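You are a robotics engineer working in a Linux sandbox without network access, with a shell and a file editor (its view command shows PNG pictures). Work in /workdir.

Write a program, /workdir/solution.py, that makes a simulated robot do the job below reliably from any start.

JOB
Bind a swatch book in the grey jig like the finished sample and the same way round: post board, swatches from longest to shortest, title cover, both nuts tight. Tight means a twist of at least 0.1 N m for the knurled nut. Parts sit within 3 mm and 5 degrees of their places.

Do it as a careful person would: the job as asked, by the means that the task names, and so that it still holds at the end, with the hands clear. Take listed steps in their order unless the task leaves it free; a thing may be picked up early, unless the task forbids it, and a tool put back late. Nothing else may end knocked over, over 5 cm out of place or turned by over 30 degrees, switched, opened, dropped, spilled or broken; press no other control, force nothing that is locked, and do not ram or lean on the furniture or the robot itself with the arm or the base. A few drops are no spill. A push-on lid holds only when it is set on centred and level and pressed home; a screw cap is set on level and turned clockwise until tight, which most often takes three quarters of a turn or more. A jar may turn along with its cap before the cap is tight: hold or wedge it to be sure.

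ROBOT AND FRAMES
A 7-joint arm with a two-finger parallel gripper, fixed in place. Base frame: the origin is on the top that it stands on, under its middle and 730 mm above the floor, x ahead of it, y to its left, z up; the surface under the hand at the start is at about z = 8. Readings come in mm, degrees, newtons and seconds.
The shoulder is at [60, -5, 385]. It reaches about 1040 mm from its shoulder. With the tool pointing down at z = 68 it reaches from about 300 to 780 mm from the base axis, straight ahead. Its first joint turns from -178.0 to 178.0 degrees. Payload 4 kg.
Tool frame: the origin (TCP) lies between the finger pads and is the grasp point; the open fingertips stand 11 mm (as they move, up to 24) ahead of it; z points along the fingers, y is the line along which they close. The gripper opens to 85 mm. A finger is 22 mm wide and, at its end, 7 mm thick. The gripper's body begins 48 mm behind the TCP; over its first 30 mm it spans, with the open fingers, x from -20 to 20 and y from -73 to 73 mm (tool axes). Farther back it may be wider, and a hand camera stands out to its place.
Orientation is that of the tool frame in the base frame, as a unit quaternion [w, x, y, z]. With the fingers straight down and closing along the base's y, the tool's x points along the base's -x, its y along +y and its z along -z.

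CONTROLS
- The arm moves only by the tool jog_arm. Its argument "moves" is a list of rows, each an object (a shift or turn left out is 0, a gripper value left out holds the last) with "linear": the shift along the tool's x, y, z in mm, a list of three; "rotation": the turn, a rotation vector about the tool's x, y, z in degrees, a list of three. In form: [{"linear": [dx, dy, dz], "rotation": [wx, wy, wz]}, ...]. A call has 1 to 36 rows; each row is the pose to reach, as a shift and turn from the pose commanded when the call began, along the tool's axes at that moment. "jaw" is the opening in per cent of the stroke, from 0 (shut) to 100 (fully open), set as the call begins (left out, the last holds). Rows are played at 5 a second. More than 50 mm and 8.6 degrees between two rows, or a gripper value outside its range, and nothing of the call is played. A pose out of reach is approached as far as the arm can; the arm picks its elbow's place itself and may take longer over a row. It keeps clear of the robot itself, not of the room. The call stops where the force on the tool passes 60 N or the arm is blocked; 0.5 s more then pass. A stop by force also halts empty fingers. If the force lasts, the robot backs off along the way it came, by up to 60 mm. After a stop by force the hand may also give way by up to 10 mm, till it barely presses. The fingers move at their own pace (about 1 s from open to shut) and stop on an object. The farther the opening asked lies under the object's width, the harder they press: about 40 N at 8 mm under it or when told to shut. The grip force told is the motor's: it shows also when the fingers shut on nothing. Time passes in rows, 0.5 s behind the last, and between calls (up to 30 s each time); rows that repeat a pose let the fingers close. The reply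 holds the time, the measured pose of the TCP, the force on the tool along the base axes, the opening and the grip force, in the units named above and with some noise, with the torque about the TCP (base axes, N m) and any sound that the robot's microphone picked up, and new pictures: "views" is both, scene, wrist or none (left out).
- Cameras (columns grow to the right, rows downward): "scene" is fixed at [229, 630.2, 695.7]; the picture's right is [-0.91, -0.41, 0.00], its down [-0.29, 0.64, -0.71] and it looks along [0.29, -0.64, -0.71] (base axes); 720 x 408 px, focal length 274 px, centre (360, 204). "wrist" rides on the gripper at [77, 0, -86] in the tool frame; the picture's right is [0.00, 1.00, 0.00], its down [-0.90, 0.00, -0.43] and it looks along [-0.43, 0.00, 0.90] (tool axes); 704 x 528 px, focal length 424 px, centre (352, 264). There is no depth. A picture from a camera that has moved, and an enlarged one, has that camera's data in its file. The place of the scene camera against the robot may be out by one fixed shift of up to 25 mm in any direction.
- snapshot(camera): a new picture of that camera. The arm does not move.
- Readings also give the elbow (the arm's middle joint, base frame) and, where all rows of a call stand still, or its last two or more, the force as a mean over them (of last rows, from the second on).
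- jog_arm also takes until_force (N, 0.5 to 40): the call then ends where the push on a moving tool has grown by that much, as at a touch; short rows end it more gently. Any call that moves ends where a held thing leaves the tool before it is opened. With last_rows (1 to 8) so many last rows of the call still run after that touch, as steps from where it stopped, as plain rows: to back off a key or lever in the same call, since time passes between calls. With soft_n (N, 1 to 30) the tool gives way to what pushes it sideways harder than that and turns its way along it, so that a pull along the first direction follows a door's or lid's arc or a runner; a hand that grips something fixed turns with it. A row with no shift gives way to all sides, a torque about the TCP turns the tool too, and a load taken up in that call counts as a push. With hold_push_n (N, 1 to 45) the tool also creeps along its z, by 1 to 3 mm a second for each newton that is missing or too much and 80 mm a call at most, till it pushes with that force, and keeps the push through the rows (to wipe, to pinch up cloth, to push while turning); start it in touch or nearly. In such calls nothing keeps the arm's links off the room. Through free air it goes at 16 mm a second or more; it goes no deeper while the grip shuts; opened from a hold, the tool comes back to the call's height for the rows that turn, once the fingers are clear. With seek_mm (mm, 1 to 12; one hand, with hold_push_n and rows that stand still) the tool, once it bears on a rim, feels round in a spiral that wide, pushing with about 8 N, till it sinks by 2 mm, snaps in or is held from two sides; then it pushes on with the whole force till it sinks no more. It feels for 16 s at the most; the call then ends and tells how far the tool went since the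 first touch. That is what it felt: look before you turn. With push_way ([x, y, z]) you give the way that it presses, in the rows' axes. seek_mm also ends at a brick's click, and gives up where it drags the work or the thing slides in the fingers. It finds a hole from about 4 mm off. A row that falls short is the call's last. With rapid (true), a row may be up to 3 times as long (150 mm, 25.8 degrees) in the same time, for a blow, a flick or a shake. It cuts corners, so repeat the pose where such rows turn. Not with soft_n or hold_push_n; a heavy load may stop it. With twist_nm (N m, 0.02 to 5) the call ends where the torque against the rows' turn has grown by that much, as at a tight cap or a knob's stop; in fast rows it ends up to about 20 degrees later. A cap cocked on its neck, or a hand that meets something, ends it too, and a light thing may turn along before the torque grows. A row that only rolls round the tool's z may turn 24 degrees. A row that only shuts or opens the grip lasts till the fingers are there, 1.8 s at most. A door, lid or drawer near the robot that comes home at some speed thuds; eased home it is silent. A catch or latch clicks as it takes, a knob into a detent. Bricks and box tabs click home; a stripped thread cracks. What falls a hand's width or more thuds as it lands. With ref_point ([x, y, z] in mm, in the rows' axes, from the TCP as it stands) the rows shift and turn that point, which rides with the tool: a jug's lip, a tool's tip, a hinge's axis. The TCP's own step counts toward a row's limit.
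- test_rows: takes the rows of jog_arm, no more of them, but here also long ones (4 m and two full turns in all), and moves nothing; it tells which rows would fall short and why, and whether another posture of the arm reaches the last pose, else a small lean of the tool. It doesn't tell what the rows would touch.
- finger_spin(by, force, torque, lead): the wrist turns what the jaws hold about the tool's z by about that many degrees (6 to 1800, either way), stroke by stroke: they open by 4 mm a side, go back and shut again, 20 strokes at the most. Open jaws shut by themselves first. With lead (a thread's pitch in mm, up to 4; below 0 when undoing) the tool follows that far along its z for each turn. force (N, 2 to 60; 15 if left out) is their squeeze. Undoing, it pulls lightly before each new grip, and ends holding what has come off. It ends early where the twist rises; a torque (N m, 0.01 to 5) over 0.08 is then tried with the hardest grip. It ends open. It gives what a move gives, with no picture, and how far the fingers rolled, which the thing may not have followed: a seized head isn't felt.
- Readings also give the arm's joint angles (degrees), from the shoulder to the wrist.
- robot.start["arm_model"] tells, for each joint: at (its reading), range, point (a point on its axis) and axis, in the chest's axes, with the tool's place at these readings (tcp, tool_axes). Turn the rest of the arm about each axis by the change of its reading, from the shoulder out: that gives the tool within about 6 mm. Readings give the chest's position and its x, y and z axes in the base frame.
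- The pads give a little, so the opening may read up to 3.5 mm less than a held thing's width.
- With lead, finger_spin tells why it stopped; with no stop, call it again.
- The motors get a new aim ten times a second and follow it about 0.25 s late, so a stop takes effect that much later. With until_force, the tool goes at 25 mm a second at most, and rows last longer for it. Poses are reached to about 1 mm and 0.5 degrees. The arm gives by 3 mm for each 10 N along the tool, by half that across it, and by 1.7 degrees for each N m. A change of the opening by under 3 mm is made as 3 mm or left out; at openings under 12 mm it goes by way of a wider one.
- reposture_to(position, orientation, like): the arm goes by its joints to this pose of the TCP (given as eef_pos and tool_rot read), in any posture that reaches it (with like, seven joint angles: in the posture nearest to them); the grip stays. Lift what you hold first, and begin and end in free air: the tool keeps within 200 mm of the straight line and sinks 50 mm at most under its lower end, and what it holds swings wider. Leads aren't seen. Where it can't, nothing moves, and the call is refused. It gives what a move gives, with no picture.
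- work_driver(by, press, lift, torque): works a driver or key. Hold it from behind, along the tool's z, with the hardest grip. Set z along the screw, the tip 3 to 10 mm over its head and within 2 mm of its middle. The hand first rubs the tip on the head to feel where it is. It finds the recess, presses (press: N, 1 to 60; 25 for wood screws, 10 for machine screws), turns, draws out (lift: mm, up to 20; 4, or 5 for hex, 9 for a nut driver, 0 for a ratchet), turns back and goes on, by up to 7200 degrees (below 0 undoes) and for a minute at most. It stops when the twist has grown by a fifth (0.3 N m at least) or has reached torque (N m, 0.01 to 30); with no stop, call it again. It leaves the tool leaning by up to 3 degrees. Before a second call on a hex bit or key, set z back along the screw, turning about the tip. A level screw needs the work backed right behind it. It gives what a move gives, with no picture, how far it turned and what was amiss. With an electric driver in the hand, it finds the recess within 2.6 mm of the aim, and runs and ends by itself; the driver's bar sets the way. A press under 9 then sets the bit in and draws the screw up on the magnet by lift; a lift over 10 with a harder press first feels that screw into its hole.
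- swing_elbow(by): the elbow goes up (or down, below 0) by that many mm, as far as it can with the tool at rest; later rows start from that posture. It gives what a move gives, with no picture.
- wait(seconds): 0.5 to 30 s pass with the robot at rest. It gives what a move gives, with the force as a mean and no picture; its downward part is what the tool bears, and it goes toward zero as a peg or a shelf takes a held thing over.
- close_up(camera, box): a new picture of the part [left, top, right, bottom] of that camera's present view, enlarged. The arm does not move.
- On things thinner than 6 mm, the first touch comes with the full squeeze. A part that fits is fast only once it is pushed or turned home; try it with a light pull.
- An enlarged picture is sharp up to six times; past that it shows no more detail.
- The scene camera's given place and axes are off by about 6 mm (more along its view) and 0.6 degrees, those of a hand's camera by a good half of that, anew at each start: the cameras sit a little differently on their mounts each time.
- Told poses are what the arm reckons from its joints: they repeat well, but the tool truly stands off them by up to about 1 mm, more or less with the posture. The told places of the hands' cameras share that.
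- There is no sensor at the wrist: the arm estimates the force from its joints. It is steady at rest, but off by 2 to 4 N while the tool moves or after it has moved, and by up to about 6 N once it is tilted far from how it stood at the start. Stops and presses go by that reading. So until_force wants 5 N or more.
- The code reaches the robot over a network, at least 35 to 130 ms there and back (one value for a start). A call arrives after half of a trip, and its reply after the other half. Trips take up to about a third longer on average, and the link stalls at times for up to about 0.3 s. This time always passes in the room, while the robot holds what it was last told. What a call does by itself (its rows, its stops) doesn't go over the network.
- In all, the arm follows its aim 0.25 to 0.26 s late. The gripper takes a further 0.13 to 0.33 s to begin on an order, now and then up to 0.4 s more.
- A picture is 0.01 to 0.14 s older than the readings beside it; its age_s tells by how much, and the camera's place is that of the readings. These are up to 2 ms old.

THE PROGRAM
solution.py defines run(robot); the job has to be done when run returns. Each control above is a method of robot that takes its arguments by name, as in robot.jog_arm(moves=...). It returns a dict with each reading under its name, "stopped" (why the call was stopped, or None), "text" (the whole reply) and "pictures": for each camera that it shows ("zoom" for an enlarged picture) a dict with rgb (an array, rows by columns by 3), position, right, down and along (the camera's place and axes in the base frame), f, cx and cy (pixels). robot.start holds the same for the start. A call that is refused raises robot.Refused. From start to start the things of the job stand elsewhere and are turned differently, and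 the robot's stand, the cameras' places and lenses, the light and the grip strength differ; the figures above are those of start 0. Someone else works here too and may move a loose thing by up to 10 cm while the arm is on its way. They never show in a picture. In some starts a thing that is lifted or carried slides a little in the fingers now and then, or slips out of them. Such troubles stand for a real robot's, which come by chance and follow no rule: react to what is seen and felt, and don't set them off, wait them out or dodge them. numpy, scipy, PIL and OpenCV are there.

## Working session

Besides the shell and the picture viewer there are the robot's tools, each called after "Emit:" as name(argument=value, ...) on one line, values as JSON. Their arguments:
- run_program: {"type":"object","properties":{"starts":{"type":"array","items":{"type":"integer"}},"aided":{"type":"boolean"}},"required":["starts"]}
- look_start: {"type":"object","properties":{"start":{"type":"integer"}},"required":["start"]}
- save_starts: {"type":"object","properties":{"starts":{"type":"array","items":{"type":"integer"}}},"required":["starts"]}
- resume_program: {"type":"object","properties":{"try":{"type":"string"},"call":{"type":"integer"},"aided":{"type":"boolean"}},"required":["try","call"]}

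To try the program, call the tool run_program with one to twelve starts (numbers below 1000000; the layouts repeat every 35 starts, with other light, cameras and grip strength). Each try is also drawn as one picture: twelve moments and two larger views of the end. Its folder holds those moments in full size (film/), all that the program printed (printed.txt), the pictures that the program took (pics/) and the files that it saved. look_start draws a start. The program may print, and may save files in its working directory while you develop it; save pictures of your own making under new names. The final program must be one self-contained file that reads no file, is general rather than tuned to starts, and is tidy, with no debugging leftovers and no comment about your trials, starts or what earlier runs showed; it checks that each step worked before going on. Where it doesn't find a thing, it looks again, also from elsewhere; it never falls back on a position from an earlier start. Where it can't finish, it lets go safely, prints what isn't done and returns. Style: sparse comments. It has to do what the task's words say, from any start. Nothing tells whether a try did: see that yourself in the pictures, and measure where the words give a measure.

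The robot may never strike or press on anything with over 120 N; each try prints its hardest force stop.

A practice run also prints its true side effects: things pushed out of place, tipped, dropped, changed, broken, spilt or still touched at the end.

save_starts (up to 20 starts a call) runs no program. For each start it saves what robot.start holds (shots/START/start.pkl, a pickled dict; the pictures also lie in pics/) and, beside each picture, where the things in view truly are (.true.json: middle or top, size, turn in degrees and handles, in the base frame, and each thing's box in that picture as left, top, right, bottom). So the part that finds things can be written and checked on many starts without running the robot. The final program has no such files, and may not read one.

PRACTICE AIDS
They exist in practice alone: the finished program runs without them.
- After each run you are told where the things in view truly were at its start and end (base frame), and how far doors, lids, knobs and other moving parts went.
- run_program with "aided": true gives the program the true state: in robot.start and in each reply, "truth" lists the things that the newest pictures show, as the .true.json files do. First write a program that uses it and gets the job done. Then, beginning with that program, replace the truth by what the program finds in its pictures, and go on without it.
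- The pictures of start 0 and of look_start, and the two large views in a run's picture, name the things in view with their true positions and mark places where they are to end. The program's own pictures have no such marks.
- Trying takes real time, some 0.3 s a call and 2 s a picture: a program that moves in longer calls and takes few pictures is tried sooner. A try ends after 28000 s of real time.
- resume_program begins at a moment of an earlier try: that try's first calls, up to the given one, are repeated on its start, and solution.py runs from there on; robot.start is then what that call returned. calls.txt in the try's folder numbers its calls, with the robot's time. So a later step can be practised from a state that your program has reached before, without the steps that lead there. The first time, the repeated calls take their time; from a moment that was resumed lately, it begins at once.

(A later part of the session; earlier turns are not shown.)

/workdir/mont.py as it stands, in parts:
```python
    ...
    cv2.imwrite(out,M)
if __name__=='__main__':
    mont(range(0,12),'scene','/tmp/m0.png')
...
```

```bash
cd /workdir; ls -R runs/005_start4 | head -60; head -c 2500 runs/005_start4/printed.txt; cat runs/005_start4/calls.txt | cut -c1-200
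```

```text
runs/005_start4:
calls.txt
film
film.png
log.pkl
pics
printed.txt
solution.py

runs/005_start4/film:
00_0s.png
01_14s.png
02_14s.png
03_15s.png
04_15s.png
05_21s.png
06_21s.png
07_28s.png
08_28s.png
09_35s.png
10_35s.png
11_38s.png

runs/005_start4/pics:
000_scene.json
000_scene.png
000_wrist.json
000_wrist.png
004_scene.json
004_scene.png
004_wrist.json
004_wrist.png
005_wrist.json
005_wrist.png
006_zoom.json
006_zoom.png
007_wrist.json
007_wrist.png
008_wrist.json
008_wrist.png
011_wrist.json
011_wrist.png
012_wrist.json
012_wrist.png
014_wrist.json
014_wrist.png
015_wrist.json
015_wrist.png
016_wrist.json
016_wrist.png
018_wrist.json
018_wrist.png
019_wrist.json
019_wrist.png
dict_keys(['stopped', 'text', 't', 'eef_pos', 'tool_rot', 'force', 'ft_torque', 'width', 'gripper_force', 'joint angles', 'elbow', 'chest position', 'chest axes', 'truth', 'pictures', 'arm_model'])
go 2.7 [499.3, 150.2, 299.7] [0.0, 0.0, 1.0, 0.0] F [-2.4, -3.7, 0.9] T [0.61, -0.48, -0.11] w 85.2 0.1 q [12.4, 27.2, -9.4, 91.9, 4.9, 61.3, 156.9] None
     err [-0.7  0.2 -0.3] [0. 0. 0.]
rep t: 13.6
eef_pos: [500.2, 150.1, 250.0]
tool_rot: [0.0, 1.0, 0.0, -0.001]
force: [-0.2, -1.5, 0.4]
ft_torque: [0.14, -0.04, -0.21]
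width: 85.2
gripper_force: 0.0
joint angles: [5.6, 32.3, -19.7, 95.6, 12.7, 54.5, -30.0]
elbow: [282.0, 15.8, 742.0]
chest position: [0.1, -0.1, 384.9]
chest axes: [[1.0, 0.0, 0.0], [0.0, 1.0, 0.0], [0.0, 0.0, 1.0]]
go t: 14.8
eef_pos: [499.8, 149.6, 299.9]
tool_rot: [0.001, 0.985, 0.0, 0.175]
force: [-0.9, -4.3, 0.8]
ft_torque: [0.59, -0.1, 0.14]
width: 85.2
gripper_force: 0.1
joint angles: [12.5, 17.6, -14.6, 111.7, 23.1, 35.1, -42.9]
elbow: [184.0, 21.8, 786.1]
joints allow a turn about the tool's z of: [210.0, -260.0]
chest position: [0.1, -0.1, 384.9]
chest axes: [[1.0, 0.0, 0.0], [0.0, 1.0, 0.0], [0.0, 0.0, 1.0]]
     err [-0.2 -0.4 -0.1] [-0.11 -0.15 -0.02]
go 16.4 [511.8, 141.2, 130.0] [-0.003, 0.976, -0.001, 0.216] F [-0.3, -1.4, -1.1] T [0.12, -0.11, -0.04] w 85.2 0.1 q [41.4, 40.6, 25.1, 125.9, 40.3, -9.2, -66.4] None
     err [-0.2  1.2  0. ] [ 0.36  0.04 -0.04]
cu 3.52 times; it has an f, cx and cy of its own
go 18.6 [520.0, 286.8, 109.3] [0.025, 0.976, -0.128, 0.175] F [-1.2, -0.9, 0.5] T [-0.02, -0.17, -0.07] w 85.2 0.1 q [47.2, 47.9, 8.9, 100.9, 27.9, 22.8, -81.7] None
     err [ 0.  -1.2 -0.7] [-0.31 -0.29  0.02]
go 21.4 [519.4, 230.3, 60.8] [0.12, -0.696, 0.696, 0.126] F [-2.4, -2.7, -0.7] T [0.44, -0.42, -0.21] w 85.2 0.0 q [4.1, 55.6, -17.0, 99.6, -14.7, 22.4, -90.0] None
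     err [-0.6  0.3  0.8] [0.04 0.48 0.08]
go 23.3 [519.6, 230.3, 129.3] [0.002, -0.707, 0.708, -0.002] F [-0.8, -2.6, -0.3] T [0.37, -0.23, -0.04] w 85.2 0.1 q [29.4, 46.4, 4.8, 92.4, -5.1, 41.2, -112.5] None
     err [-0.4  0.3 -0.7] [ 0.   -0.32 -0.08]
go 26.4 [339.8, 190.7, 100.2] [0.001, 0.996, 0.001, 0.087] F [-0.6, -4.1, 0.6] T [0.68, -0.05, 0.0] w 85.2 0.0 q [48.2, 38.0, 11.1, 135.5, 32.0, -0.7, -71.8] None
     err [-0.2 -0.3  0.2] [-0.12  0.02  0.1 ]
go 28.1 [510.3, 79.1, 129.7] [0.0, 1.0, 0.002, -0.002] F [-2.6, -1.5, -1.5] T [0.12, -0.45, -0.1] w 85.2 0.1 q [-5.0, 44.5, -22.6, 103.2, 26.1, 37.7, -32.6] None
     err [ 0.3 -0.9 -0.3] [0.   0.23 1 2.7 s jog_arm
2 13.6 s reposture_to
3 14.8 s jog_arm
4 16.4 s jog_arm
5 16.4 s close_up
6 18.6 s jog_arm
7 21.4 s jog_arm
8 23.3 s jog_arm
9 26.4 s jog_arm
10 28.1 s jog_arm
11 30.1 s jog_arm
12 32.8 s jog_arm
13 34.8 s jog_arm
14 36.1 s jog_arm
15 37.7 s jog_arm
```

View /workdir/runs/005_start4/film.png

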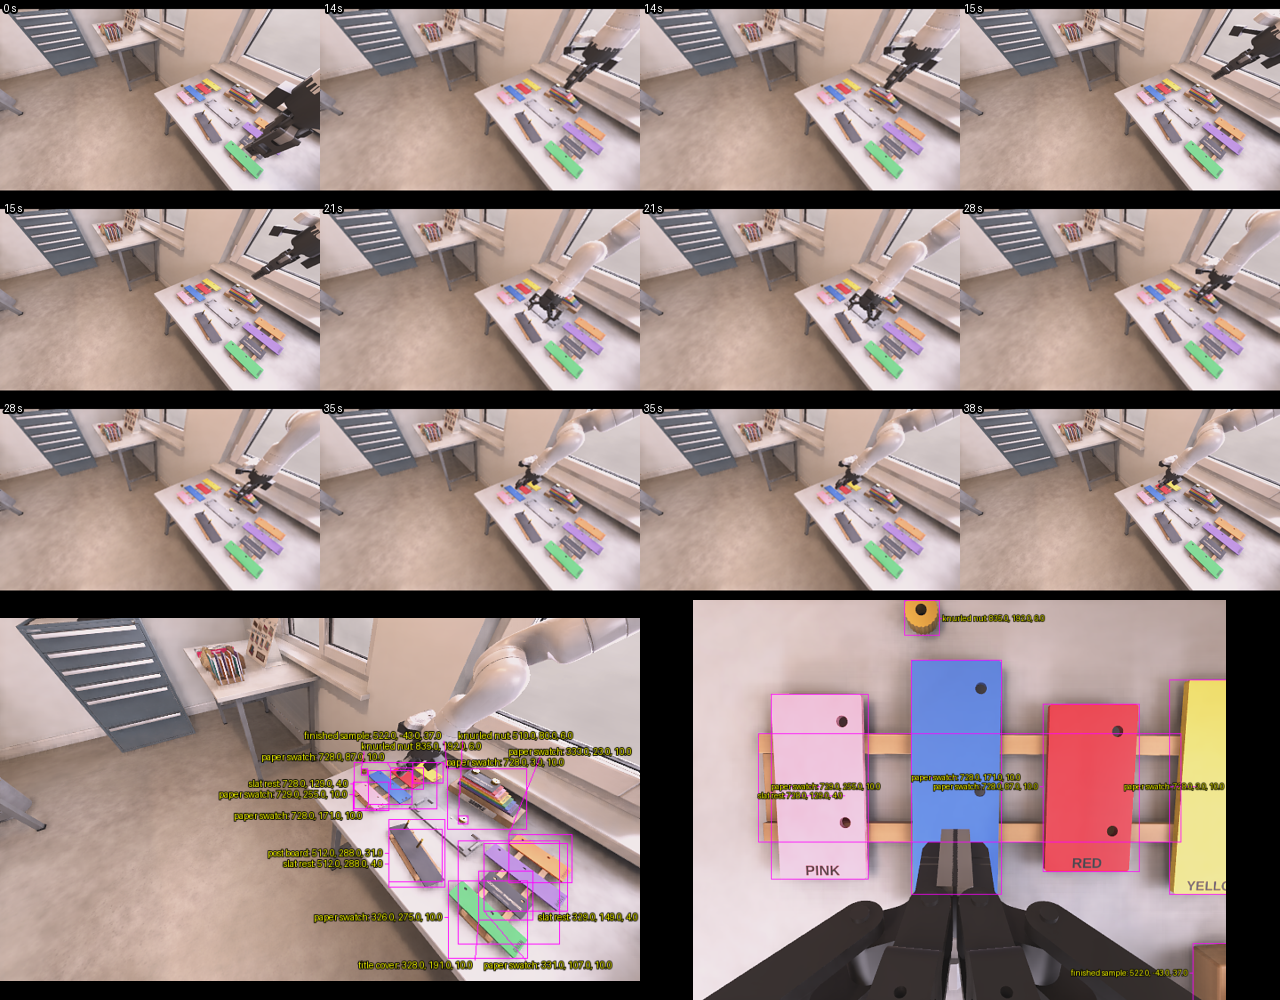

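```bash
cd /workdir; cat > dev/m.py <<'E'
import sys,cv2,numpy as np
def tile(ims,out,cols=2,scale=1.0,names=None):
    ims=[cv2.resize(i,None,fx=scale,fy=scale,interpolation=cv2.INTER_AREA) if scale!=1 else i.copy() for i in ims]
    H=max(i.shape[0] for i in ims);W=max(i.shape[1] for i in ims)
    rows=(len(ims)+cols-1)//cols
    M=np.zeros((rows*H,cols*W,3),np.uint8)
    for k,i in enumerate(ims):
        if names: cv2.putText(i,str(names[k]),(4,14),0,0.45,(0,0,255),1)
        M[k//cols*H:k//cols*H+i.shape[0],k%cols*W:k%cols*W+i.shape[1]]=i
    cv2.imwrite(out,M)
if __name__=='__main__':
    cols=int(sys.argv[1]); sc=float(sys.argv[2]); fs=sys.argv[3:]
    tile([cv2.imread(f) for f in fs],'/tmp/m.png',cols,sc,[f.split('/')[-1] for f in fs])
E
cd runs/005_start4/pics; python3 ../../../dev/m.py 2 1 005_wrist.png 006_zoom.png 007_wrist.png 008_wrist.png 011_wrist.png 014_wrist.png; cat 005_wrist.json 006_zoom.json
```

```text
{"position": [545.0, 140.8, 240.5], "right": [-0.0002, -1.0, -0.0045], "down": [-1.0, 0.0002, 0.0085], "along": [-0.0085, 0.0045, -0.9999], "f": 424.0, "cx": 352.0, "cy": 264.0, "age_s": 0.047}{"position": [544.7, 140.7, 240.3], "right": [-0.0007, -1.0, -0.0035], "down": [-1.0, 0.0007, 0.0082], "along": [-0.0082, 0.0035, -1.0], "f": 1492.6, "cx": 352.0, "cy": 577.3, "age_s": 0.027}
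```

View /tmp/m.png

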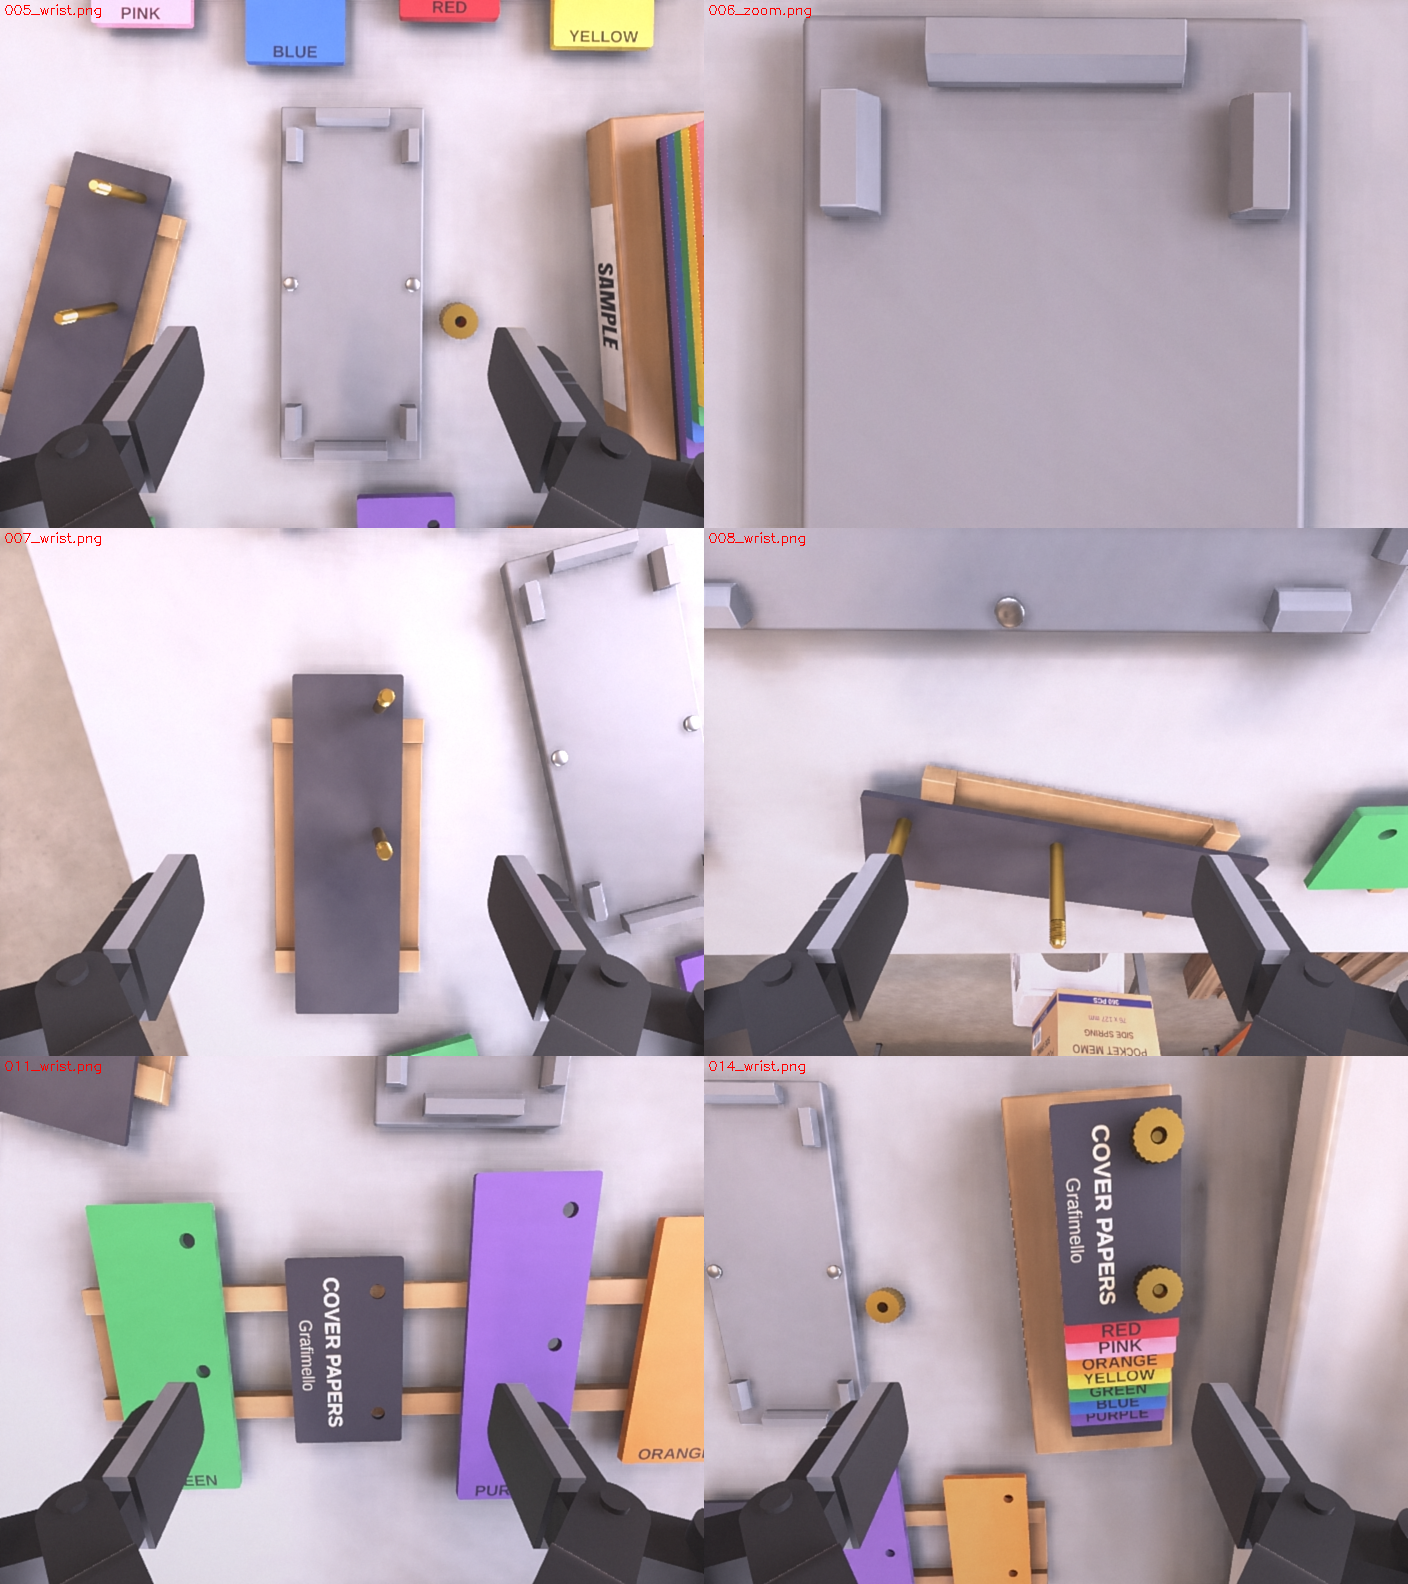

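```bash
cd /workdir; cat > dev/base0.py <<'E'
import numpy as np, pickle, time
from scipy.spatial.transform import Rotation as Rot
def q2R(q): return Rot.from_quat([q[1],q[2],q[3],q[0]]).as_matrix()
def R2q(R):
    x,y,z,w=Rot.from_matrix(R).as_quat(); return [float(w),float(x),float(y),float(z)]
def down(yaw,pitch=0):
    return Rot.from_euler('z',yaw,degrees=True).as_matrix()@Rot.from_euler('y',-pitch,degrees=True).as_matrix()@np.diag([1.,-1,-1])
LOG=[]
class A:
    def __init__(s,robot):
        s.r=robot; s.last=robot.start; s.sync()
    def sync(s): s.cp=s.p; s.cR=s.R
    def note(s,tag,r,full=False):
        s.last=r if 'eef_pos' in r else s.last
        LOG.append((tag,r))
        if full: print(tag,r['text'])
        elif 'eef_pos' in r: print(tag,r['t'],r['eef_pos'],'F',r['force'],'w',r['width'],r['gripper_force'],'q',r['joint angles'],r['stopped'] or '', 'err',np.round(s.p-s.cp,2),np.round(Rot.from_matrix(s.R@s.cR.T).as_rotvec(degrees=True),2))
        return r
    @property
    def p(s): return np.array(s.last['eef_pos'],float)
    @property
    def R(s): return q2R(s.last['tool_rot'])
    def go(s,p=None,R=None,tag='go',step=40,full=False,hold=0,**kw):
        R=s.cR if R is None else R
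        p=s.cp if p is None else p
        d=s.cR.T@(np.array(p,float)-s.cp); w=Rot.from_matrix(s.cR.T@R).as_rotvec(degrees=True)
        n=int(max(1,np.ceil(np.linalg.norm(d)/step),np.ceil(np.linalg.norm(w)/8)))
        rows=[{'linear':(d*k/n).tolist(),'rotation':(w*k/n).tolist()} for k in range(1,n+1)]
        rows+=[rows[-1]]*hold
        s.cp=np.array(p,float); s.cR=R
        r=s.note(tag,s.r.jog_arm(moves=rows,**kw),full)
        if r['stopped']: s.sync()
        return r
    def rep(s,p,R,like):
        s.cp=np.array(p,float); s.cR=R
        return s.note('rep',s.r.reposture_to(position=list(map(float,p)),orientation=R2q(R),like=like))
    def wait(s,t,tag='wait'): return s.note(tag,s.r.wait(seconds=t))
    def save(s): pickle.dump(LOG,open('log.pkl','wb'))
E
cat dev/base0.py > solution.py; cat >> solution.py <<'E'
def run(robot):
    a=A(robot)
    a.go([500,150,300])
    a.rep([500,150,250],down(0),[-15,30,0,100,0,50,-15])
    a.wait(.5);a.wait(.5)
    a.go([550,140,100]);a.wait(.5);a.wait(.5);a.wait(2)
    for k in range(4): a.go(a.cp+[0.3,0,0],tag='x.3')
    for k in range(4): a.go(a.cp+[-0.3,0,0],tag='-x.3')
    for k in range(4): a.go(a.cp+[0,0.3,0],tag='y.3')
    for k in range(4): a.go(a.cp+[0,-0.3,0],tag='-y.3')
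    for k in range(3): a.go(a.cp+[0,0,-5],tag='z-5')
    a.go(a.cp+[0,20,0],tag='y20');a.go(tag='stay');a.go(tag='stay');a.wait(1)
    a.go(a.cp+[0,-20,0],tag='-y20',step=5);a.wait(.5)
    a.go(a.cp+[20,0,0],tag='x20',hold=3);a.wait(.5)
    a.go(a.cp+[-20,0,0],tag='-x20',hold=3);a.wait(.5)
    a.go([620,380,80])
    a.go([640,330,40])
    for j in (100,80,64,45,33,24,0):
        a.go([640,330,40],jaw=j,hold=4)
        a.go([640,330,0],step=2,until_force=6,tag='touch%d'%j,full=(j==100))
        a.wait(1)
    a.go([640,330,140],jaw=100)
    a.save()
E
```

```text
(no output)
```

Emit:
run_program(starts=[4])

```text
start 4: the program ran to its end; ended at 96 s after 61 calls; force stops 0; side effects: none; picture: runs/006_start4/film.png
truly, at the start (base frame, mm): post board middle [512.0, 288.0, 31.0], turned 165.0 degrees; paper swatch middle [331.0, 107.0, 10.0], turned -178.0 degrees; paper swatch middle [728.0, 171.0, 10.0], turned 180.0 degrees; paper swatch middle [326.0, 275.0, 10.0], turned -178.0 degrees; paper swatch middle [728.0, 3.0, 10.0], turned 180.0 degrees; paper swatch middle [333.0, 23.0, 10.0], turned -178.0 degrees; paper swatch middle [729.0, 255.0, 10.0], turned 180.0 degrees; paper swatch middle [728.0, 87.0, 10.0], turned 180.0 degrees; title cover middle [328.0, 191.0, 10.0], turned -178.0 degrees; knurled nut middle [835.0, 192.0, 6.0], turned 52.0 degrees; knurled nut middle [510.0, 80.0, 6.0], turned 122.0 degrees; slat rest middle [512.0, 288.0, 4.0], turned 165.0 degrees; slat rest middle [329.0, 149.0, 4.0], turned -178.0 degrees
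truly, at the end (base frame, mm): post board middle [512.0, 288.0, 31.0], turned 165.0 degrees; paper swatch middle [331.0, 107.0, 10.0], turned -178.0 degrees; paper swatch middle [728.0, 171.0, 10.0], turned 180.0 degrees; paper swatch middle [326.0, 275.0, 10.0], turned -178.0 degrees; paper swatch middle [728.0, 3.0, 10.0], turned 180.0 degrees; paper swatch middle [333.0, 23.0, 10.0], turned -178.0 degrees; paper swatch middle [729.0, 255.0, 10.0], turned 180.0 degrees; paper swatch middle [728.0, 87.0, 10.0], turned 180.0 degrees; title cover middle [328.0, 191.0, 10.0], turned -178.0 degrees; knurled nut middle [835.0, 192.0, 6.0], turned 52.0 degrees; knurled nut middle [510.0, 80.0, 6.0], turned 122.0 degrees; slat rest middle [512.0, 288.0, 4.0], turned 165.0 degrees; slat rest middle [728.0, 129.0, 4.0], turned 180.0 degrees; slat rest middle [329.0, 149.0, 4.0], turned -178.0 degrees; finished sample middle [522.0, -43.0, 37.0], turned -175.0 degrees
[0. 0. 0.]
go 72.3 [639.7, 329.9, 39.8] F [-2.8, -0.2, -1.8] w 38.4 0.0 q [25.0, 72.9, -12.6, 49.4, 14.0, 59.0, -36.1]  err [-0.3 -0.1 -0.2] [0. 0. 0.]
touch45 75.2 [640.2, 329.6, 22.5] F [-0.9, -0.8, 0.3] w 38.4 0.0 q [25.1, 74.5, -12.4, 48.8, 14.0, 57.9, -36.0] stopped in row 11: the force on the tool changed by as much as was asked; the commanded pose now lies on the row's line, as far along as the tool got err [ 0.2 -0.4 22.5] [ 0.   -0.    0.11]
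wait 76.7 [640.3, 329.6, 22.5] F [-0.7, -0.7, 0.0] w 38.4 0.1 q [25.2, 74.6, -12.3, 48.8, 14.0, 57.9, -36.0]  err [0.1 0.  0. ] [-0.    0.   -0.11]
go 78.3 [639.0, 329.9, 39.7] F [0.5, -1.3, 1.4] w 28.3 0.1 q [25.1, 72.8, -12.4, 49.6, 13.8, 58.9, -36.1]  err [-1.  -0.1 -0.3] [-0.    0.   -0.11]
touch33 81.1 [639.2, 330.2, 23.5] F [-1.0, -1.3, 1.5] w 28.3 0.0 q [25.3, 74.4, -12.2, 49.0, 13.8, 57.8, -36.0] stopped in row 11: the force on the tool changed by as much as was asked; the commanded pose now lies on the row's line, as far along as the tool got err [-0.8  0.2 23.5] [0. 0. 0.]
wait 82.7 [639.2, 330.2, 23.5] F [-0.8, -1.1, 1.3] w 28.3 0.1 q [25.3, 74.4, -12.2, 49.0, 13.8, 57.8, -36.0]  err [0. 0. 0.] [-0.    0.   -0.11]
go 84.2 [640.0, 329.3, 40.2] F [-0.3, -2.0, 0.9] w 20.4 0.0 q [25.2, 72.9, -12.2, 49.2, 13.6, 59.2, -35.8]  err [ 0.  -0.7  0.2] [-0.11  0.11  0.  ]
touch24 87.0 [640.0, 329.7, 23.7] F [-2.4, -2.9, 2.5] w 19.9 0.2 q [25.3, 74.4, -12.0, 48.7, 13.6, 58.1, -35.8] stopped in row 11: the force on the tool changed by as much as was asked; the commanded pose now lies on the row's line, as far along as the tool got err [ 0.  -0.3 23.7] [-0.11  0.11  0.  ]
wait 88.5 [640.1, 329.7, 23.7] F [-2.2, -2.9, 2.4] w 20.4 0.0 q [25.3, 74.4, -12.0, 48.7, 13.6, 58.1, -35.8]  err [0.1 0.  0. ] [0. 0. 0.]
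go 90.1 [640.1, 329.9, 40.3] F [-1.8, -1.1, 0.2] w 0.0 23.8 q [25.3, 72.9, -12.1, 49.1, 13.4, 59.3, -35.8]  err [ 0.1 -0.1  0.3] [0. 0. 0.]
touch0 93.0 [640.3, 329.9, 23.7] F [-1.1, -1.8, 2.5] w 0.0 24.1 q [25.4, 74.5, -11.8, 48.6, 13.4, 58.2, -35.7] stopped in row 12: the force on the tool changed by as much as was asked; the commanded pose now lies on the row's line, as far along as the tool got err [ 0.3 -0.1 23.7] [0. 0. 0.]
wait 94.5 [640.3, 329.9, 23.7] F [-1.0, -1.7, 2.4] w 0.0 23.8 q [25.4, 74.5, -11.8, 48.6, 13.4, 58.2, -35.7]  err [0. 0. 0.] [0. 0. 0.]
go 95.7 [638.9, 330.3, 140.5] F [-0.4, -0.3, 0.4] w 55.2 0.1 q [25.4, 64.2, -12.1, 49.2, 12.0, 67.4, -35.4]  err [-1.1  0.3  0.5] [ 0.   -0.46 -0.11]
```

```bash
cd /workdir; cat $(ls -d runs/* | tail -1)/printed.txt
```

```text
go 2.7 [499.3, 150.2, 299.7] F [-2.4, -3.7, 0.9] w 85.2 0.1 q [12.4, 27.2, -9.4, 91.9, 4.9, 61.3, 156.9]  err [-0.7  0.2 -0.3] [0. 0. 0.]
rep 13.6 [500.2, 150.1, 250.0] F [-0.2, -1.5, 0.4] w 85.2 0.0 q [5.6, 32.3, -19.7, 95.6, 12.7, 54.5, -30.0]  err [0.2 0.1 0. ] [0.   0.11 0.  ]
wait 14.7 [500.2, 150.2, 250.0] F [-0.1, -1.6, 0.5] w 85.2 0.1 q [5.6, 32.3, -19.7, 95.6, 12.7, 54.5, -30.0]  err [0.2 0.2 0. ] [0.   0.11 0.  ]
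wait 15.7 [500.2, 150.2, 250.0] F [-0.2, -1.6, 0.4] w 85.2 0.0 q [5.6, 32.3, -19.7, 95.6, 12.7, 54.5, -30.0]  err [0.2 0.2 0. ] [0.   0.11 0.  ]
go 17.2 [550.2, 140.1, 99.2] F [-1.5, -1.6, 0.2] w 85.2 0.2 q [6.5, 50.9, -15.2, 92.6, 18.6, 39.3, -30.9]  err [ 0.2  0.1 -0.8] [0.   0.34 0.  ]
wait 18.3 [549.6, 140.0, 100.0] F [-1.4, -1.6, -1.1] w 85.2 0.0 q [6.6, 50.7, -15.1, 92.9, 18.7, 39.0, -31.0]  err [-0.4  0.   0. ] [0.   0.11 0.  ]
wait 19.4 [549.6, 140.0, 100.0] F [-1.5, -1.5, -1.1] w 85.2 0.1 q [6.6, 50.7, -15.1, 92.9, 18.7, 39.0, -31.0]  err [-0.4  0.   0. ] [0.   0.11 0.  ]
wait 21.9 [549.6, 140.0, 100.0] F [-1.4, -1.4, -1.1] w 85.2 0.0 q [6.6, 50.7, -15.1, 92.9, 18.7, 39.0, -31.0]  err [-0.4  0.   0. ] [0.   0.11 0.  ]
x.3 22.7 [550.5, 139.4, 99.9] F [-1.7, -1.3, -0.4] w 85.2 0.0 q [6.5, 50.8, -15.2, 92.7, 18.7, 39.1, -30.9]  err [ 0.2 -0.6 -0.1] [0.   0.11 0.  ]
x.3 23.4 [550.3, 139.4, 99.8] F [-1.6, -1.2, -0.4] w 85.2 0.0 q [6.5, 50.8, -15.2, 92.7, 18.7, 39.1, -30.9]  err [-0.3 -0.6 -0.2] [0.   0.11 0.  ]
x.3 24.2 [550.9, 140.3, 99.6] F [-0.5, -1.5, -0.1] w 85.2 0.0 q [6.6, 50.8, -15.2, 92.6, 18.6, 39.2, -31.0]  err [ 0.   0.3 -0.4] [0.   0.11 0.  ]
x.3 25.0 [550.8, 140.1, 99.5] F [-0.6, -1.6, 0.0] w 85.2 0.0 q [6.6, 50.8, -15.2, 92.6, 18.6, 39.2, -30.9]  err [-0.4  0.1 -0.5] [0.   0.11 0.  ]
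-x.3 25.7 [550.9, 140.1, 99.6] F [-0.6, -1.6, -0.1] w 85.2 0.1 q [6.6, 50.8, -15.2, 92.6, 18.6, 39.2, -30.9]  err [ 0.   0.1 -0.4] [0.   0.11 0.  ]
-x.3 26.5 [550.8, 140.1, 99.6] F [-0.6, -1.5, -0.1] w 85.2 0.0 q [6.6, 50.8, -15.2, 92.6, 18.6, 39.2, -30.9]  err [ 0.2  0.1 -0.4] [0.   0.11 0.  ]
-x.3 27.2 [550.8, 140.1, 99.6] F [-0.6, -1.5, -0.1] w 85.2 0.1 q [6.6, 50.8, -15.2, 92.6, 18.6, 39.2, -30.9]  err [ 0.5  0.1 -0.4] [0.   0.11 0.  ]
-x.3 28.0 [549.2, 139.8, 99.4] F [-2.1, -3.2, -1.7] w 85.2 0.0 q [6.6, 50.7, -15.1, 92.9, 18.7, 39.0, -31.0]  err [-0.8 -0.2 -0.6] [0.   0.11 0.  ]
y.3 28.8 [549.4, 139.9, 99.6] F [-2.1, -3.1, -1.7] w 85.2 0.0 q [6.6, 50.7, -15.1, 92.9, 18.6, 39.0, -31.0]  err [-0.6 -0.4 -0.4] [0.   0.11 0.  ]
y.3 29.5 [550.2, 140.8, 99.5] F [-1.4, -1.7, -1.5] w 85.2 0.0 q [6.7, 50.8, -15.1, 92.7, 18.6, 39.1, -31.0]  err [ 0.2  0.2 -0.5] [0.   0.11 0.  ]
y.3 30.3 [550.1, 140.7, 99.5] F [-1.5, -1.8, -1.5] w 85.2 0.0 q [6.7, 50.8, -15.1, 92.7, 18.6, 39.1, -31.0]  err [ 0.1 -0.2 -0.5] [0.   0.11 0.  ]
y.3 31.1 [550.1, 140.8, 99.6] F [-1.5, -1.7, -1.4] w 85.2 0.2 q [6.7, 50.8, -15.1, 92.7, 18.6, 39.1, -31.0]  err [ 0.1 -0.4 -0.4] [0.   0.11 0.  ]
-y.3 31.8 [550.1, 140.7, 99.5] F [-1.5, -1.7, -1.4] w 85.2 0.1 q [6.7, 50.8, -15.1, 92.7, 18.6, 39.1, -31.0]  err [ 0.1 -0.2 -0.5] [0.   0.11 0.  ]
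-y.3 32.6 [550.1, 140.7, 99.5] F [-1.4, -1.7, -1.5] w 85.2 0.2 q [6.7, 50.8, -15.1, 92.7, 18.6, 39.1, -31.0]  err [ 0.1  0.1 -0.5] [0.   0.11 0.  ]
-y.3 33.4 [550.1, 140.7, 99.5] F [-1.4, -1.7, -1.4] w 85.2 0.1 q [6.7, 50.8, -15.1, 92.7, 18.6, 39.1, -31.0]  err [ 0.1  0.4 -0.5] [0.   0.11 0.  ]
-y.3 34.1 [549.3, 139.8, 99.5] F [-0.5, -3.2, -0.5] w 85.2 0.1 q [6.6, 50.7, -15.1, 92.9, 18.6, 39.0, -31.0]  err [-0.7 -0.2 -0.5] [0.   0.23 0.  ]
z-5 34.9 [549.9, 140.1, 95.3] F [-1.4, -1.0, 0.8] w 85.2 0.1 q [6.7, 51.2, -14.9, 92.8, 18.7, 38.6, -31.1]  err [-0.1  0.1  0.3] [0.   0.23 0.  ]
z-5 35.7 [550.3, 140.1, 90.3] F [-0.4, -2.4, 1.1] w 85.2 0.0 q [6.8, 51.8, -14.7, 92.9, 18.9, 38.0, -31.1]  err [0.3 0.1 0.3] [0.   0.11 0.  ]
z-5 36.4 [550.2, 140.4, 84.6] F [-1.5, -3.0, 1.3] w 85.2 0.1 q [7.0, 52.3, -14.5, 92.8, 19.0, 37.4, -31.2]  err [ 0.2  0.4 -0.4] [0.   0.11 0.  ]
y20 37.2 [550.1, 159.5, 85.2] F [-1.5, -3.3, -0.3] w 85.2 0.0 q [9.4, 52.7, -14.2, 91.6, 18.5, 38.2, -32.9]  err [ 0.1 -0.5  0.2] [-0.11  0.11  0.  ]
stay 38.0 [550.0, 159.5, 85.0] F [-2.2, -2.8, -0.5] w 85.2 0.0 q [9.3, 52.7, -14.3, 91.6, 18.5, 38.1, -32.8]  err [ 0.  -0.5  0. ] [0.   0.11 0.  ]
stay 38.7 [550.0, 159.5, 85.1] F [-2.1, -2.9, -0.5] w 85.2 0.1 q [9.3, 52.7, -14.3, 91.6, 18.5, 38.1, -32.8]  err [ 0.  -0.5  0.1] [0.   0.11 0.  ]
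wait 40.3 [550.0, 159.5, 85.0] F [-2.1, -2.8, -0.5] w 85.2 0.0 q [9.3, 52.7, -14.3, 91.6, 18.5, 38.1, -32.8]  err [ 0.  -0.5  0. ] [0.   0.11 0.  ]
-y20 41.7 [549.9, 139.4, 85.5] F [-1.2, -2.2, -0.1] w 85.2 0.0 q [7.0, 52.2, -14.3, 93.0, 18.7, 37.3, -31.0]  err [-0.1 -0.6  0.5] [0.   0.11 0.  ]
wait 42.7 [549.8, 139.8, 85.3] F [-1.1, -2.1, -0.2] w 85.2 0.0 q [7.1, 52.2, -14.3, 92.9, 18.7, 37.3, -31.0]  err [-0.2 -0.2  0.3] [0.   0.11 0.  ]
x20 44.1 [569.8, 139.8, 85.0] F [-3.3, -1.2, 2.5] w 85.2 0.0 q [6.6, 53.8, -14.6, 88.6, 18.4, 40.0, -29.6]  err [-0.2 -0.2  0. ] [0.   0.11 0.  ]
wait 45.2 [569.8, 139.8, 85.1] F [-3.4, -1.3, 2.5] w 85.2 0.0 q [6.6, 53.8, -14.6, 88.6, 18.4, 40.0, -29.6]  err [-0.2 -0.2  0.1] [0.   0.11 0.  ]
-x20 46.5 [549.8, 139.7, 85.1] F [-0.3, -1.0, 0.3] w 85.2 0.1 q [7.2, 52.2, -14.1, 93.0, 18.5, 37.2, -30.9]  err [-0.2 -0.3  0.1] [0.   0.11 0.  ]
wait 47.6 [549.8, 139.7, 85.0] F [-0.2, -1.0, 0.2] w 85.2 0.0 q [7.2, 52.2, -14.1, 93.0, 18.5, 37.2, -30.9]  err [-0.2 -0.3  0. ] [0.   0.11 0.  ]
go 49.5 [620.3, 379.8, 79.8] F [-0.3, -1.9, 2.6] w 85.2 0.0 q [29.5, 71.2, -13.9, 45.4, 14.5, 65.0, -40.4]  err [ 0.3 -0.2 -0.2] [-0.23  0.23  0.  ]
go 50.5 [640.2, 330.1, 39.5] F [0.3, -0.6, -0.1] w 85.2 0.0 q [24.6, 73.1, -13.6, 49.1, 15.0, 59.3, -36.5]  err [ 0.2  0.1 -0.5] [0.23 0.23 0.  ]
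go 52.1 [640.1, 330.1, 39.8] F [0.0, -0.3, 0.1] w 85.2 0.0 q [24.7, 73.0, -13.5, 49.2, 15.0, 59.3, -36.6]  err [ 0.1  0.1 -0.2] [0.   0.11 0.  ]
touch100 t: 56.1
eef_pos: [640.2, 329.9, 10.7]
tool_rot: [0.0, 1.0, 0.0, -0.001]
force: [-0.8, -2.7, 1.2]
ft_torque: [0.28, -0.27, -0.14]
width: 85.2
gripper_force: 0.5
joint angles: [25.0, 75.8, -13.0, 48.4, 15.0, 57.2, -36.5]
elbow: [431.9, 166.9, 489.1]
joints allow a turn about the tool's z of: [160.0, -230.0]
chest position: [0.1, -0.1, 384.9]
chest axes: [[1.0, 0.0, 0.0], [0.0, 1.0, 0.0], [0.0, 0.0, 1.0]]
stopped in row 17: the force on the tool changed by as much as was asked; the commanded pose now lies on the row's line, as far along as the tool got
wait 57.7 [640.2, 329.9, 10.7] F [-0.5, -2.6, 1.1] w 85.2 0.2 q [25.0, 75.8, -13.0, 48.3, 15.0, 57.2, -36.5]  err [0. 0. 0.] [0. 0. 0.]
go 59.3 [639.6, 330.1, 39.9] F [-0.7, -2.2, -0.1] w 68.4 0.1 q [24.9, 73.0, -13.2, 49.2, 14.6, 59.2, -36.5]  err [-0.4  0.1 -0.1] [0. 0. 0.]
touch80 62.8 [639.9, 330.3, 16.5] F [-1.9, -0.4, 1.1] w 68.4 0.6 q [25.1, 75.2, -12.8, 48.5, 14.6, 57.6, -36.3] stopped in row 15: the force on the tool changed by as much as was asked; the commanded pose now lies on the row's line, as far along as the tool got err [-0.1  0.3 16.5] [0. 0. 0.]
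wait 64.3 [639.9, 330.2, 16.5] F [-1.7, -0.1, 0.9] w 68.4 0.7 q [25.1, 75.2, -12.8, 48.5, 14.6, 57.6, -36.3]  err [ 0.  -0.1  0. ] [0. 0. 0.]
go 65.9 [639.8, 330.0, 40.0] F [-2.1, -1.7, 1.5] w 54.5 0.0 q [25.0, 72.9, -12.9, 49.3, 14.3, 59.1, -36.3]  err [-0.2  0.   0. ] [0. 0. 0.]
touch64 69.2 [640.4, 330.3, 20.0] F [-0.8, -1.9, 0.0] w 54.5 0.0 q [25.1, 74.9, -12.5, 48.6, 14.3, 57.8, -36.2] stopped in row 14: the force on the tool changed by as much as was asked; the commanded pose now lies on the row's line, as far along as the tool got err [ 0.4  0.3 20. ] [0. 0. 0.]
wait 70.7 [640.4, 330.3, 20.0] F [-0.7, -1.8, 0.2] w 54.5 0.2 q [25.1, 74.9, -12.5, 48.6, 14.3, 57.8, -36.2]  err [0. 0. 0.] [0. 0. 0.]
go 72.3 [639.7, 329.9, 39.8] F [-2.8, -0.2, -1.8] w 38.4 0.0 q [25.0, 72.9, -12.6, 49.4, 14.0, 59.0, -36.1]  err [-0.3 -0.1 -0.2] [0. 0. 0.]
touch45 75.2 [640.2, 329.6, 22.5] F [-0.9, -0.8, 0.3] w 38.4 0.0 q [25.1, 74.5, -12.4, 48.8, 14.0, 57.9, -36.0] stopped in row 11: the force on the tool changed by as much as was asked; the commanded pose now lies on the row's line, as far along as the tool got err [ 0.2 -0.4 22.5] [ 0.   -0.    0.11]
wait 76.7 [640.3, 329.6, 22.5] F [-0.7, -0.7, 0.0] w 38.4 0.1 q [25.2, 74.6, -12.3, 48.8, 14.0, 57.9, -36.0]  err [0.1 0.  0. ] [-0.    0.   -0.11]
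go 78.3 [639.0, 329.9, 39.7] F [0.5, -1.3, 1.4] w 28.3 0.1 q [25.1, 72.8, -12.4, 49.6, 13.8, 58.9, -36.1]  err [-1.  -0.1 -0.3] [-0.    0.   -0.11]
touch33 81.1 [639.2, 330.2, 23.5] F [-1.0, -1.3, 1.5] w 28.3 0.0 q [25.3, 74.4, -12.2, 49.0, 13.8, 57.8, -36.0] stopped in row 11: the force on the tool changed by as much as was asked; the commanded pose now lies on the row's line, as far along as the tool got err [-0.8  0.2 23.5] [0. 0. 0.]
wait 82.7 [639.2, 330.2, 23.5] F [-0.8, -1.1, 1.3] w 28.3 0.1 q [25.3, 74.4, -12.2, 49.0, 13.8, 57.8, -36.0]  err [0. 0. 0.] [-0.    0.   -0.11]
go 84.2 [640.0, 329.3, 40.2] F [-0.3, -2.0, 0.9] w 20.4 0.0 q [25.2, 72.9, -12.2, 49.2, 13.6, 59.2, -35.8]  err [ 0.  -0.7  0.2] [-0.11  0.11  0.  ]
touch24 87.0 [640.0, 329.7, 23.7] F [-2.4, -2.9, 2.5] w 19.9 0.2 q [25.3, 74.4, -12.0, 48.7, 13.6, 58.1, -35.8] stopped in row 11: the force on the tool changed by as much as was asked; the commanded pose now lies on the row's line, as far along as the tool got err [ 0.  -0.3 23.7] [-0.11  0.11  0.  ]
wait 88.5 [640.1, 329.7, 23.7] F [-2.2, -2.9, 2.4] w 20.4 0.0 q [25.3, 74.4, -12.0, 48.7, 13.6, 58.1, -35.8]  err [0.1 0.  0. ] [0. 0. 0.]
go 90.1 [640.1, 329.9, 40.3] F [-1.8, -1.1, 0.2] w 0.0 23.8 q [25.3, 72.9, -12.1, 49.1, 13.4, 59.3, -35.8]  err [ 0.1 -0.1  0.3] [0. 0. 0.]
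touch0 93.0 [640.3, 329.9, 23.7] F [-1.1, -1.8, 2.5] w 0.0 24.1 q [25.4, 74.5, -11.8, 48.6, 13.4, 58.2, -35.7] stopped in row 12: the force on the tool changed by as much as was asked; the commanded pose now lies on the row's line, as far along as the tool got err [ 0.3 -0.1 23.7] [0. 0. 0.]
wait 94.5 [640.3, 329.9, 23.7] F [-1.0, -1.7, 2.4] w 0.0 23.8 q [25.4, 74.5, -11.8, 48.6, 13.4, 58.2, -35.7]  err [0. 0. 0.] [0. 0. 0.]
go 95.7 [638.9, 330.3, 140.5] F [-0.4, -0.3, 0.4] w 55.2 0.1 q [25.4, 64.2, -12.1, 49.2, 12.0, 67.4, -35.4]  err [-1.1  0.3  0.5] [ 0.   -0.46 -0.11]
```

```bash
cd /workdir; cat dev/base0.py > solution.py; cat >> solution.py <<'E'
SH=np.array([60,-5,385.])
def reach(p,R): return np.linalg.norm(np.array(p)-309.5*R[:,2]-SH)
def pitch_for(p,yaw,want,cam=False):
    best=None
    for d in range(0,70):
        for sg in (1,-1):
            R=down(yaw,want+sg*d)
            q=np.array(p)-R@[77,0,-86] if cam else p
            if 290<reach(q,R)<705: return q,R
def look(a,t,h,yaw,tag,want=20):
    for d in range(0,70):
        for sg in (1,-1):
            R=down(yaw,want+sg*d)
            ax=R@[-np.sin(np.radians(18)),0,np.cos(np.radians(18))]
            q=np.array(t)-ax*h-R@[77,0,-86]
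            if 330<reach(q,R)<705:
                q[2]=max(q[2],95)
                return a.go(q,R,tag=tag,hold=2,views='wrist')
def run(robot):
    a=A(robot)
    a.go([480,60,330])
    a.rep([480,60,330],down(0),[-10,25,0,90,0,60,-10])
    r=a.go([470,40,460],down(0,25),tag='high',hold=2,views='both')
    T=r['truth']; T=T['things'] if isinstance(T,dict) else T
    T=[t for t in T if 'size' in t]
    LOG.append(('truth',T))
    sw=[t for t in T if t['name'] in('paper swatch','title cover')]
    c=np.mean([t['centre'] for t in sw],0)
    a.go([c[0]+170,c[1],300],down(0,25),tag='far',hold=2,views='wrist')
    a.go([c[0],c[1],220],down(0,0),tag='roll0',hold=2,views='wrist')
    a.go([c[0],c[1],220],down(80,0),tag='roll+',hold=2,views='wrist')
    a.go([c[0],c[1],220],down(-80,0),tag='roll-',hold=2,views='wrist')
    look(a,[c[0],c[1],0],260,0,'jig')
    for t in T:
        n=t['name']; L=int(t['size'][0])
        if n=='post board':
            look(a,t['centre'],220,0,'board')
        if n=='knurled nut':
            az=np.degrees(np.arctan2(t['centre'][1],t['centre'][0]-60))
            look(a,t['centre'],200,az,'nut')
        if n in('paper swatch','title cover') and L in (164,114,94,134):
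            look(a,t['centre'],210,t['yaw']%360-180,'sw%d'%L)
    a.save()
E
```

```text
(no output)
```

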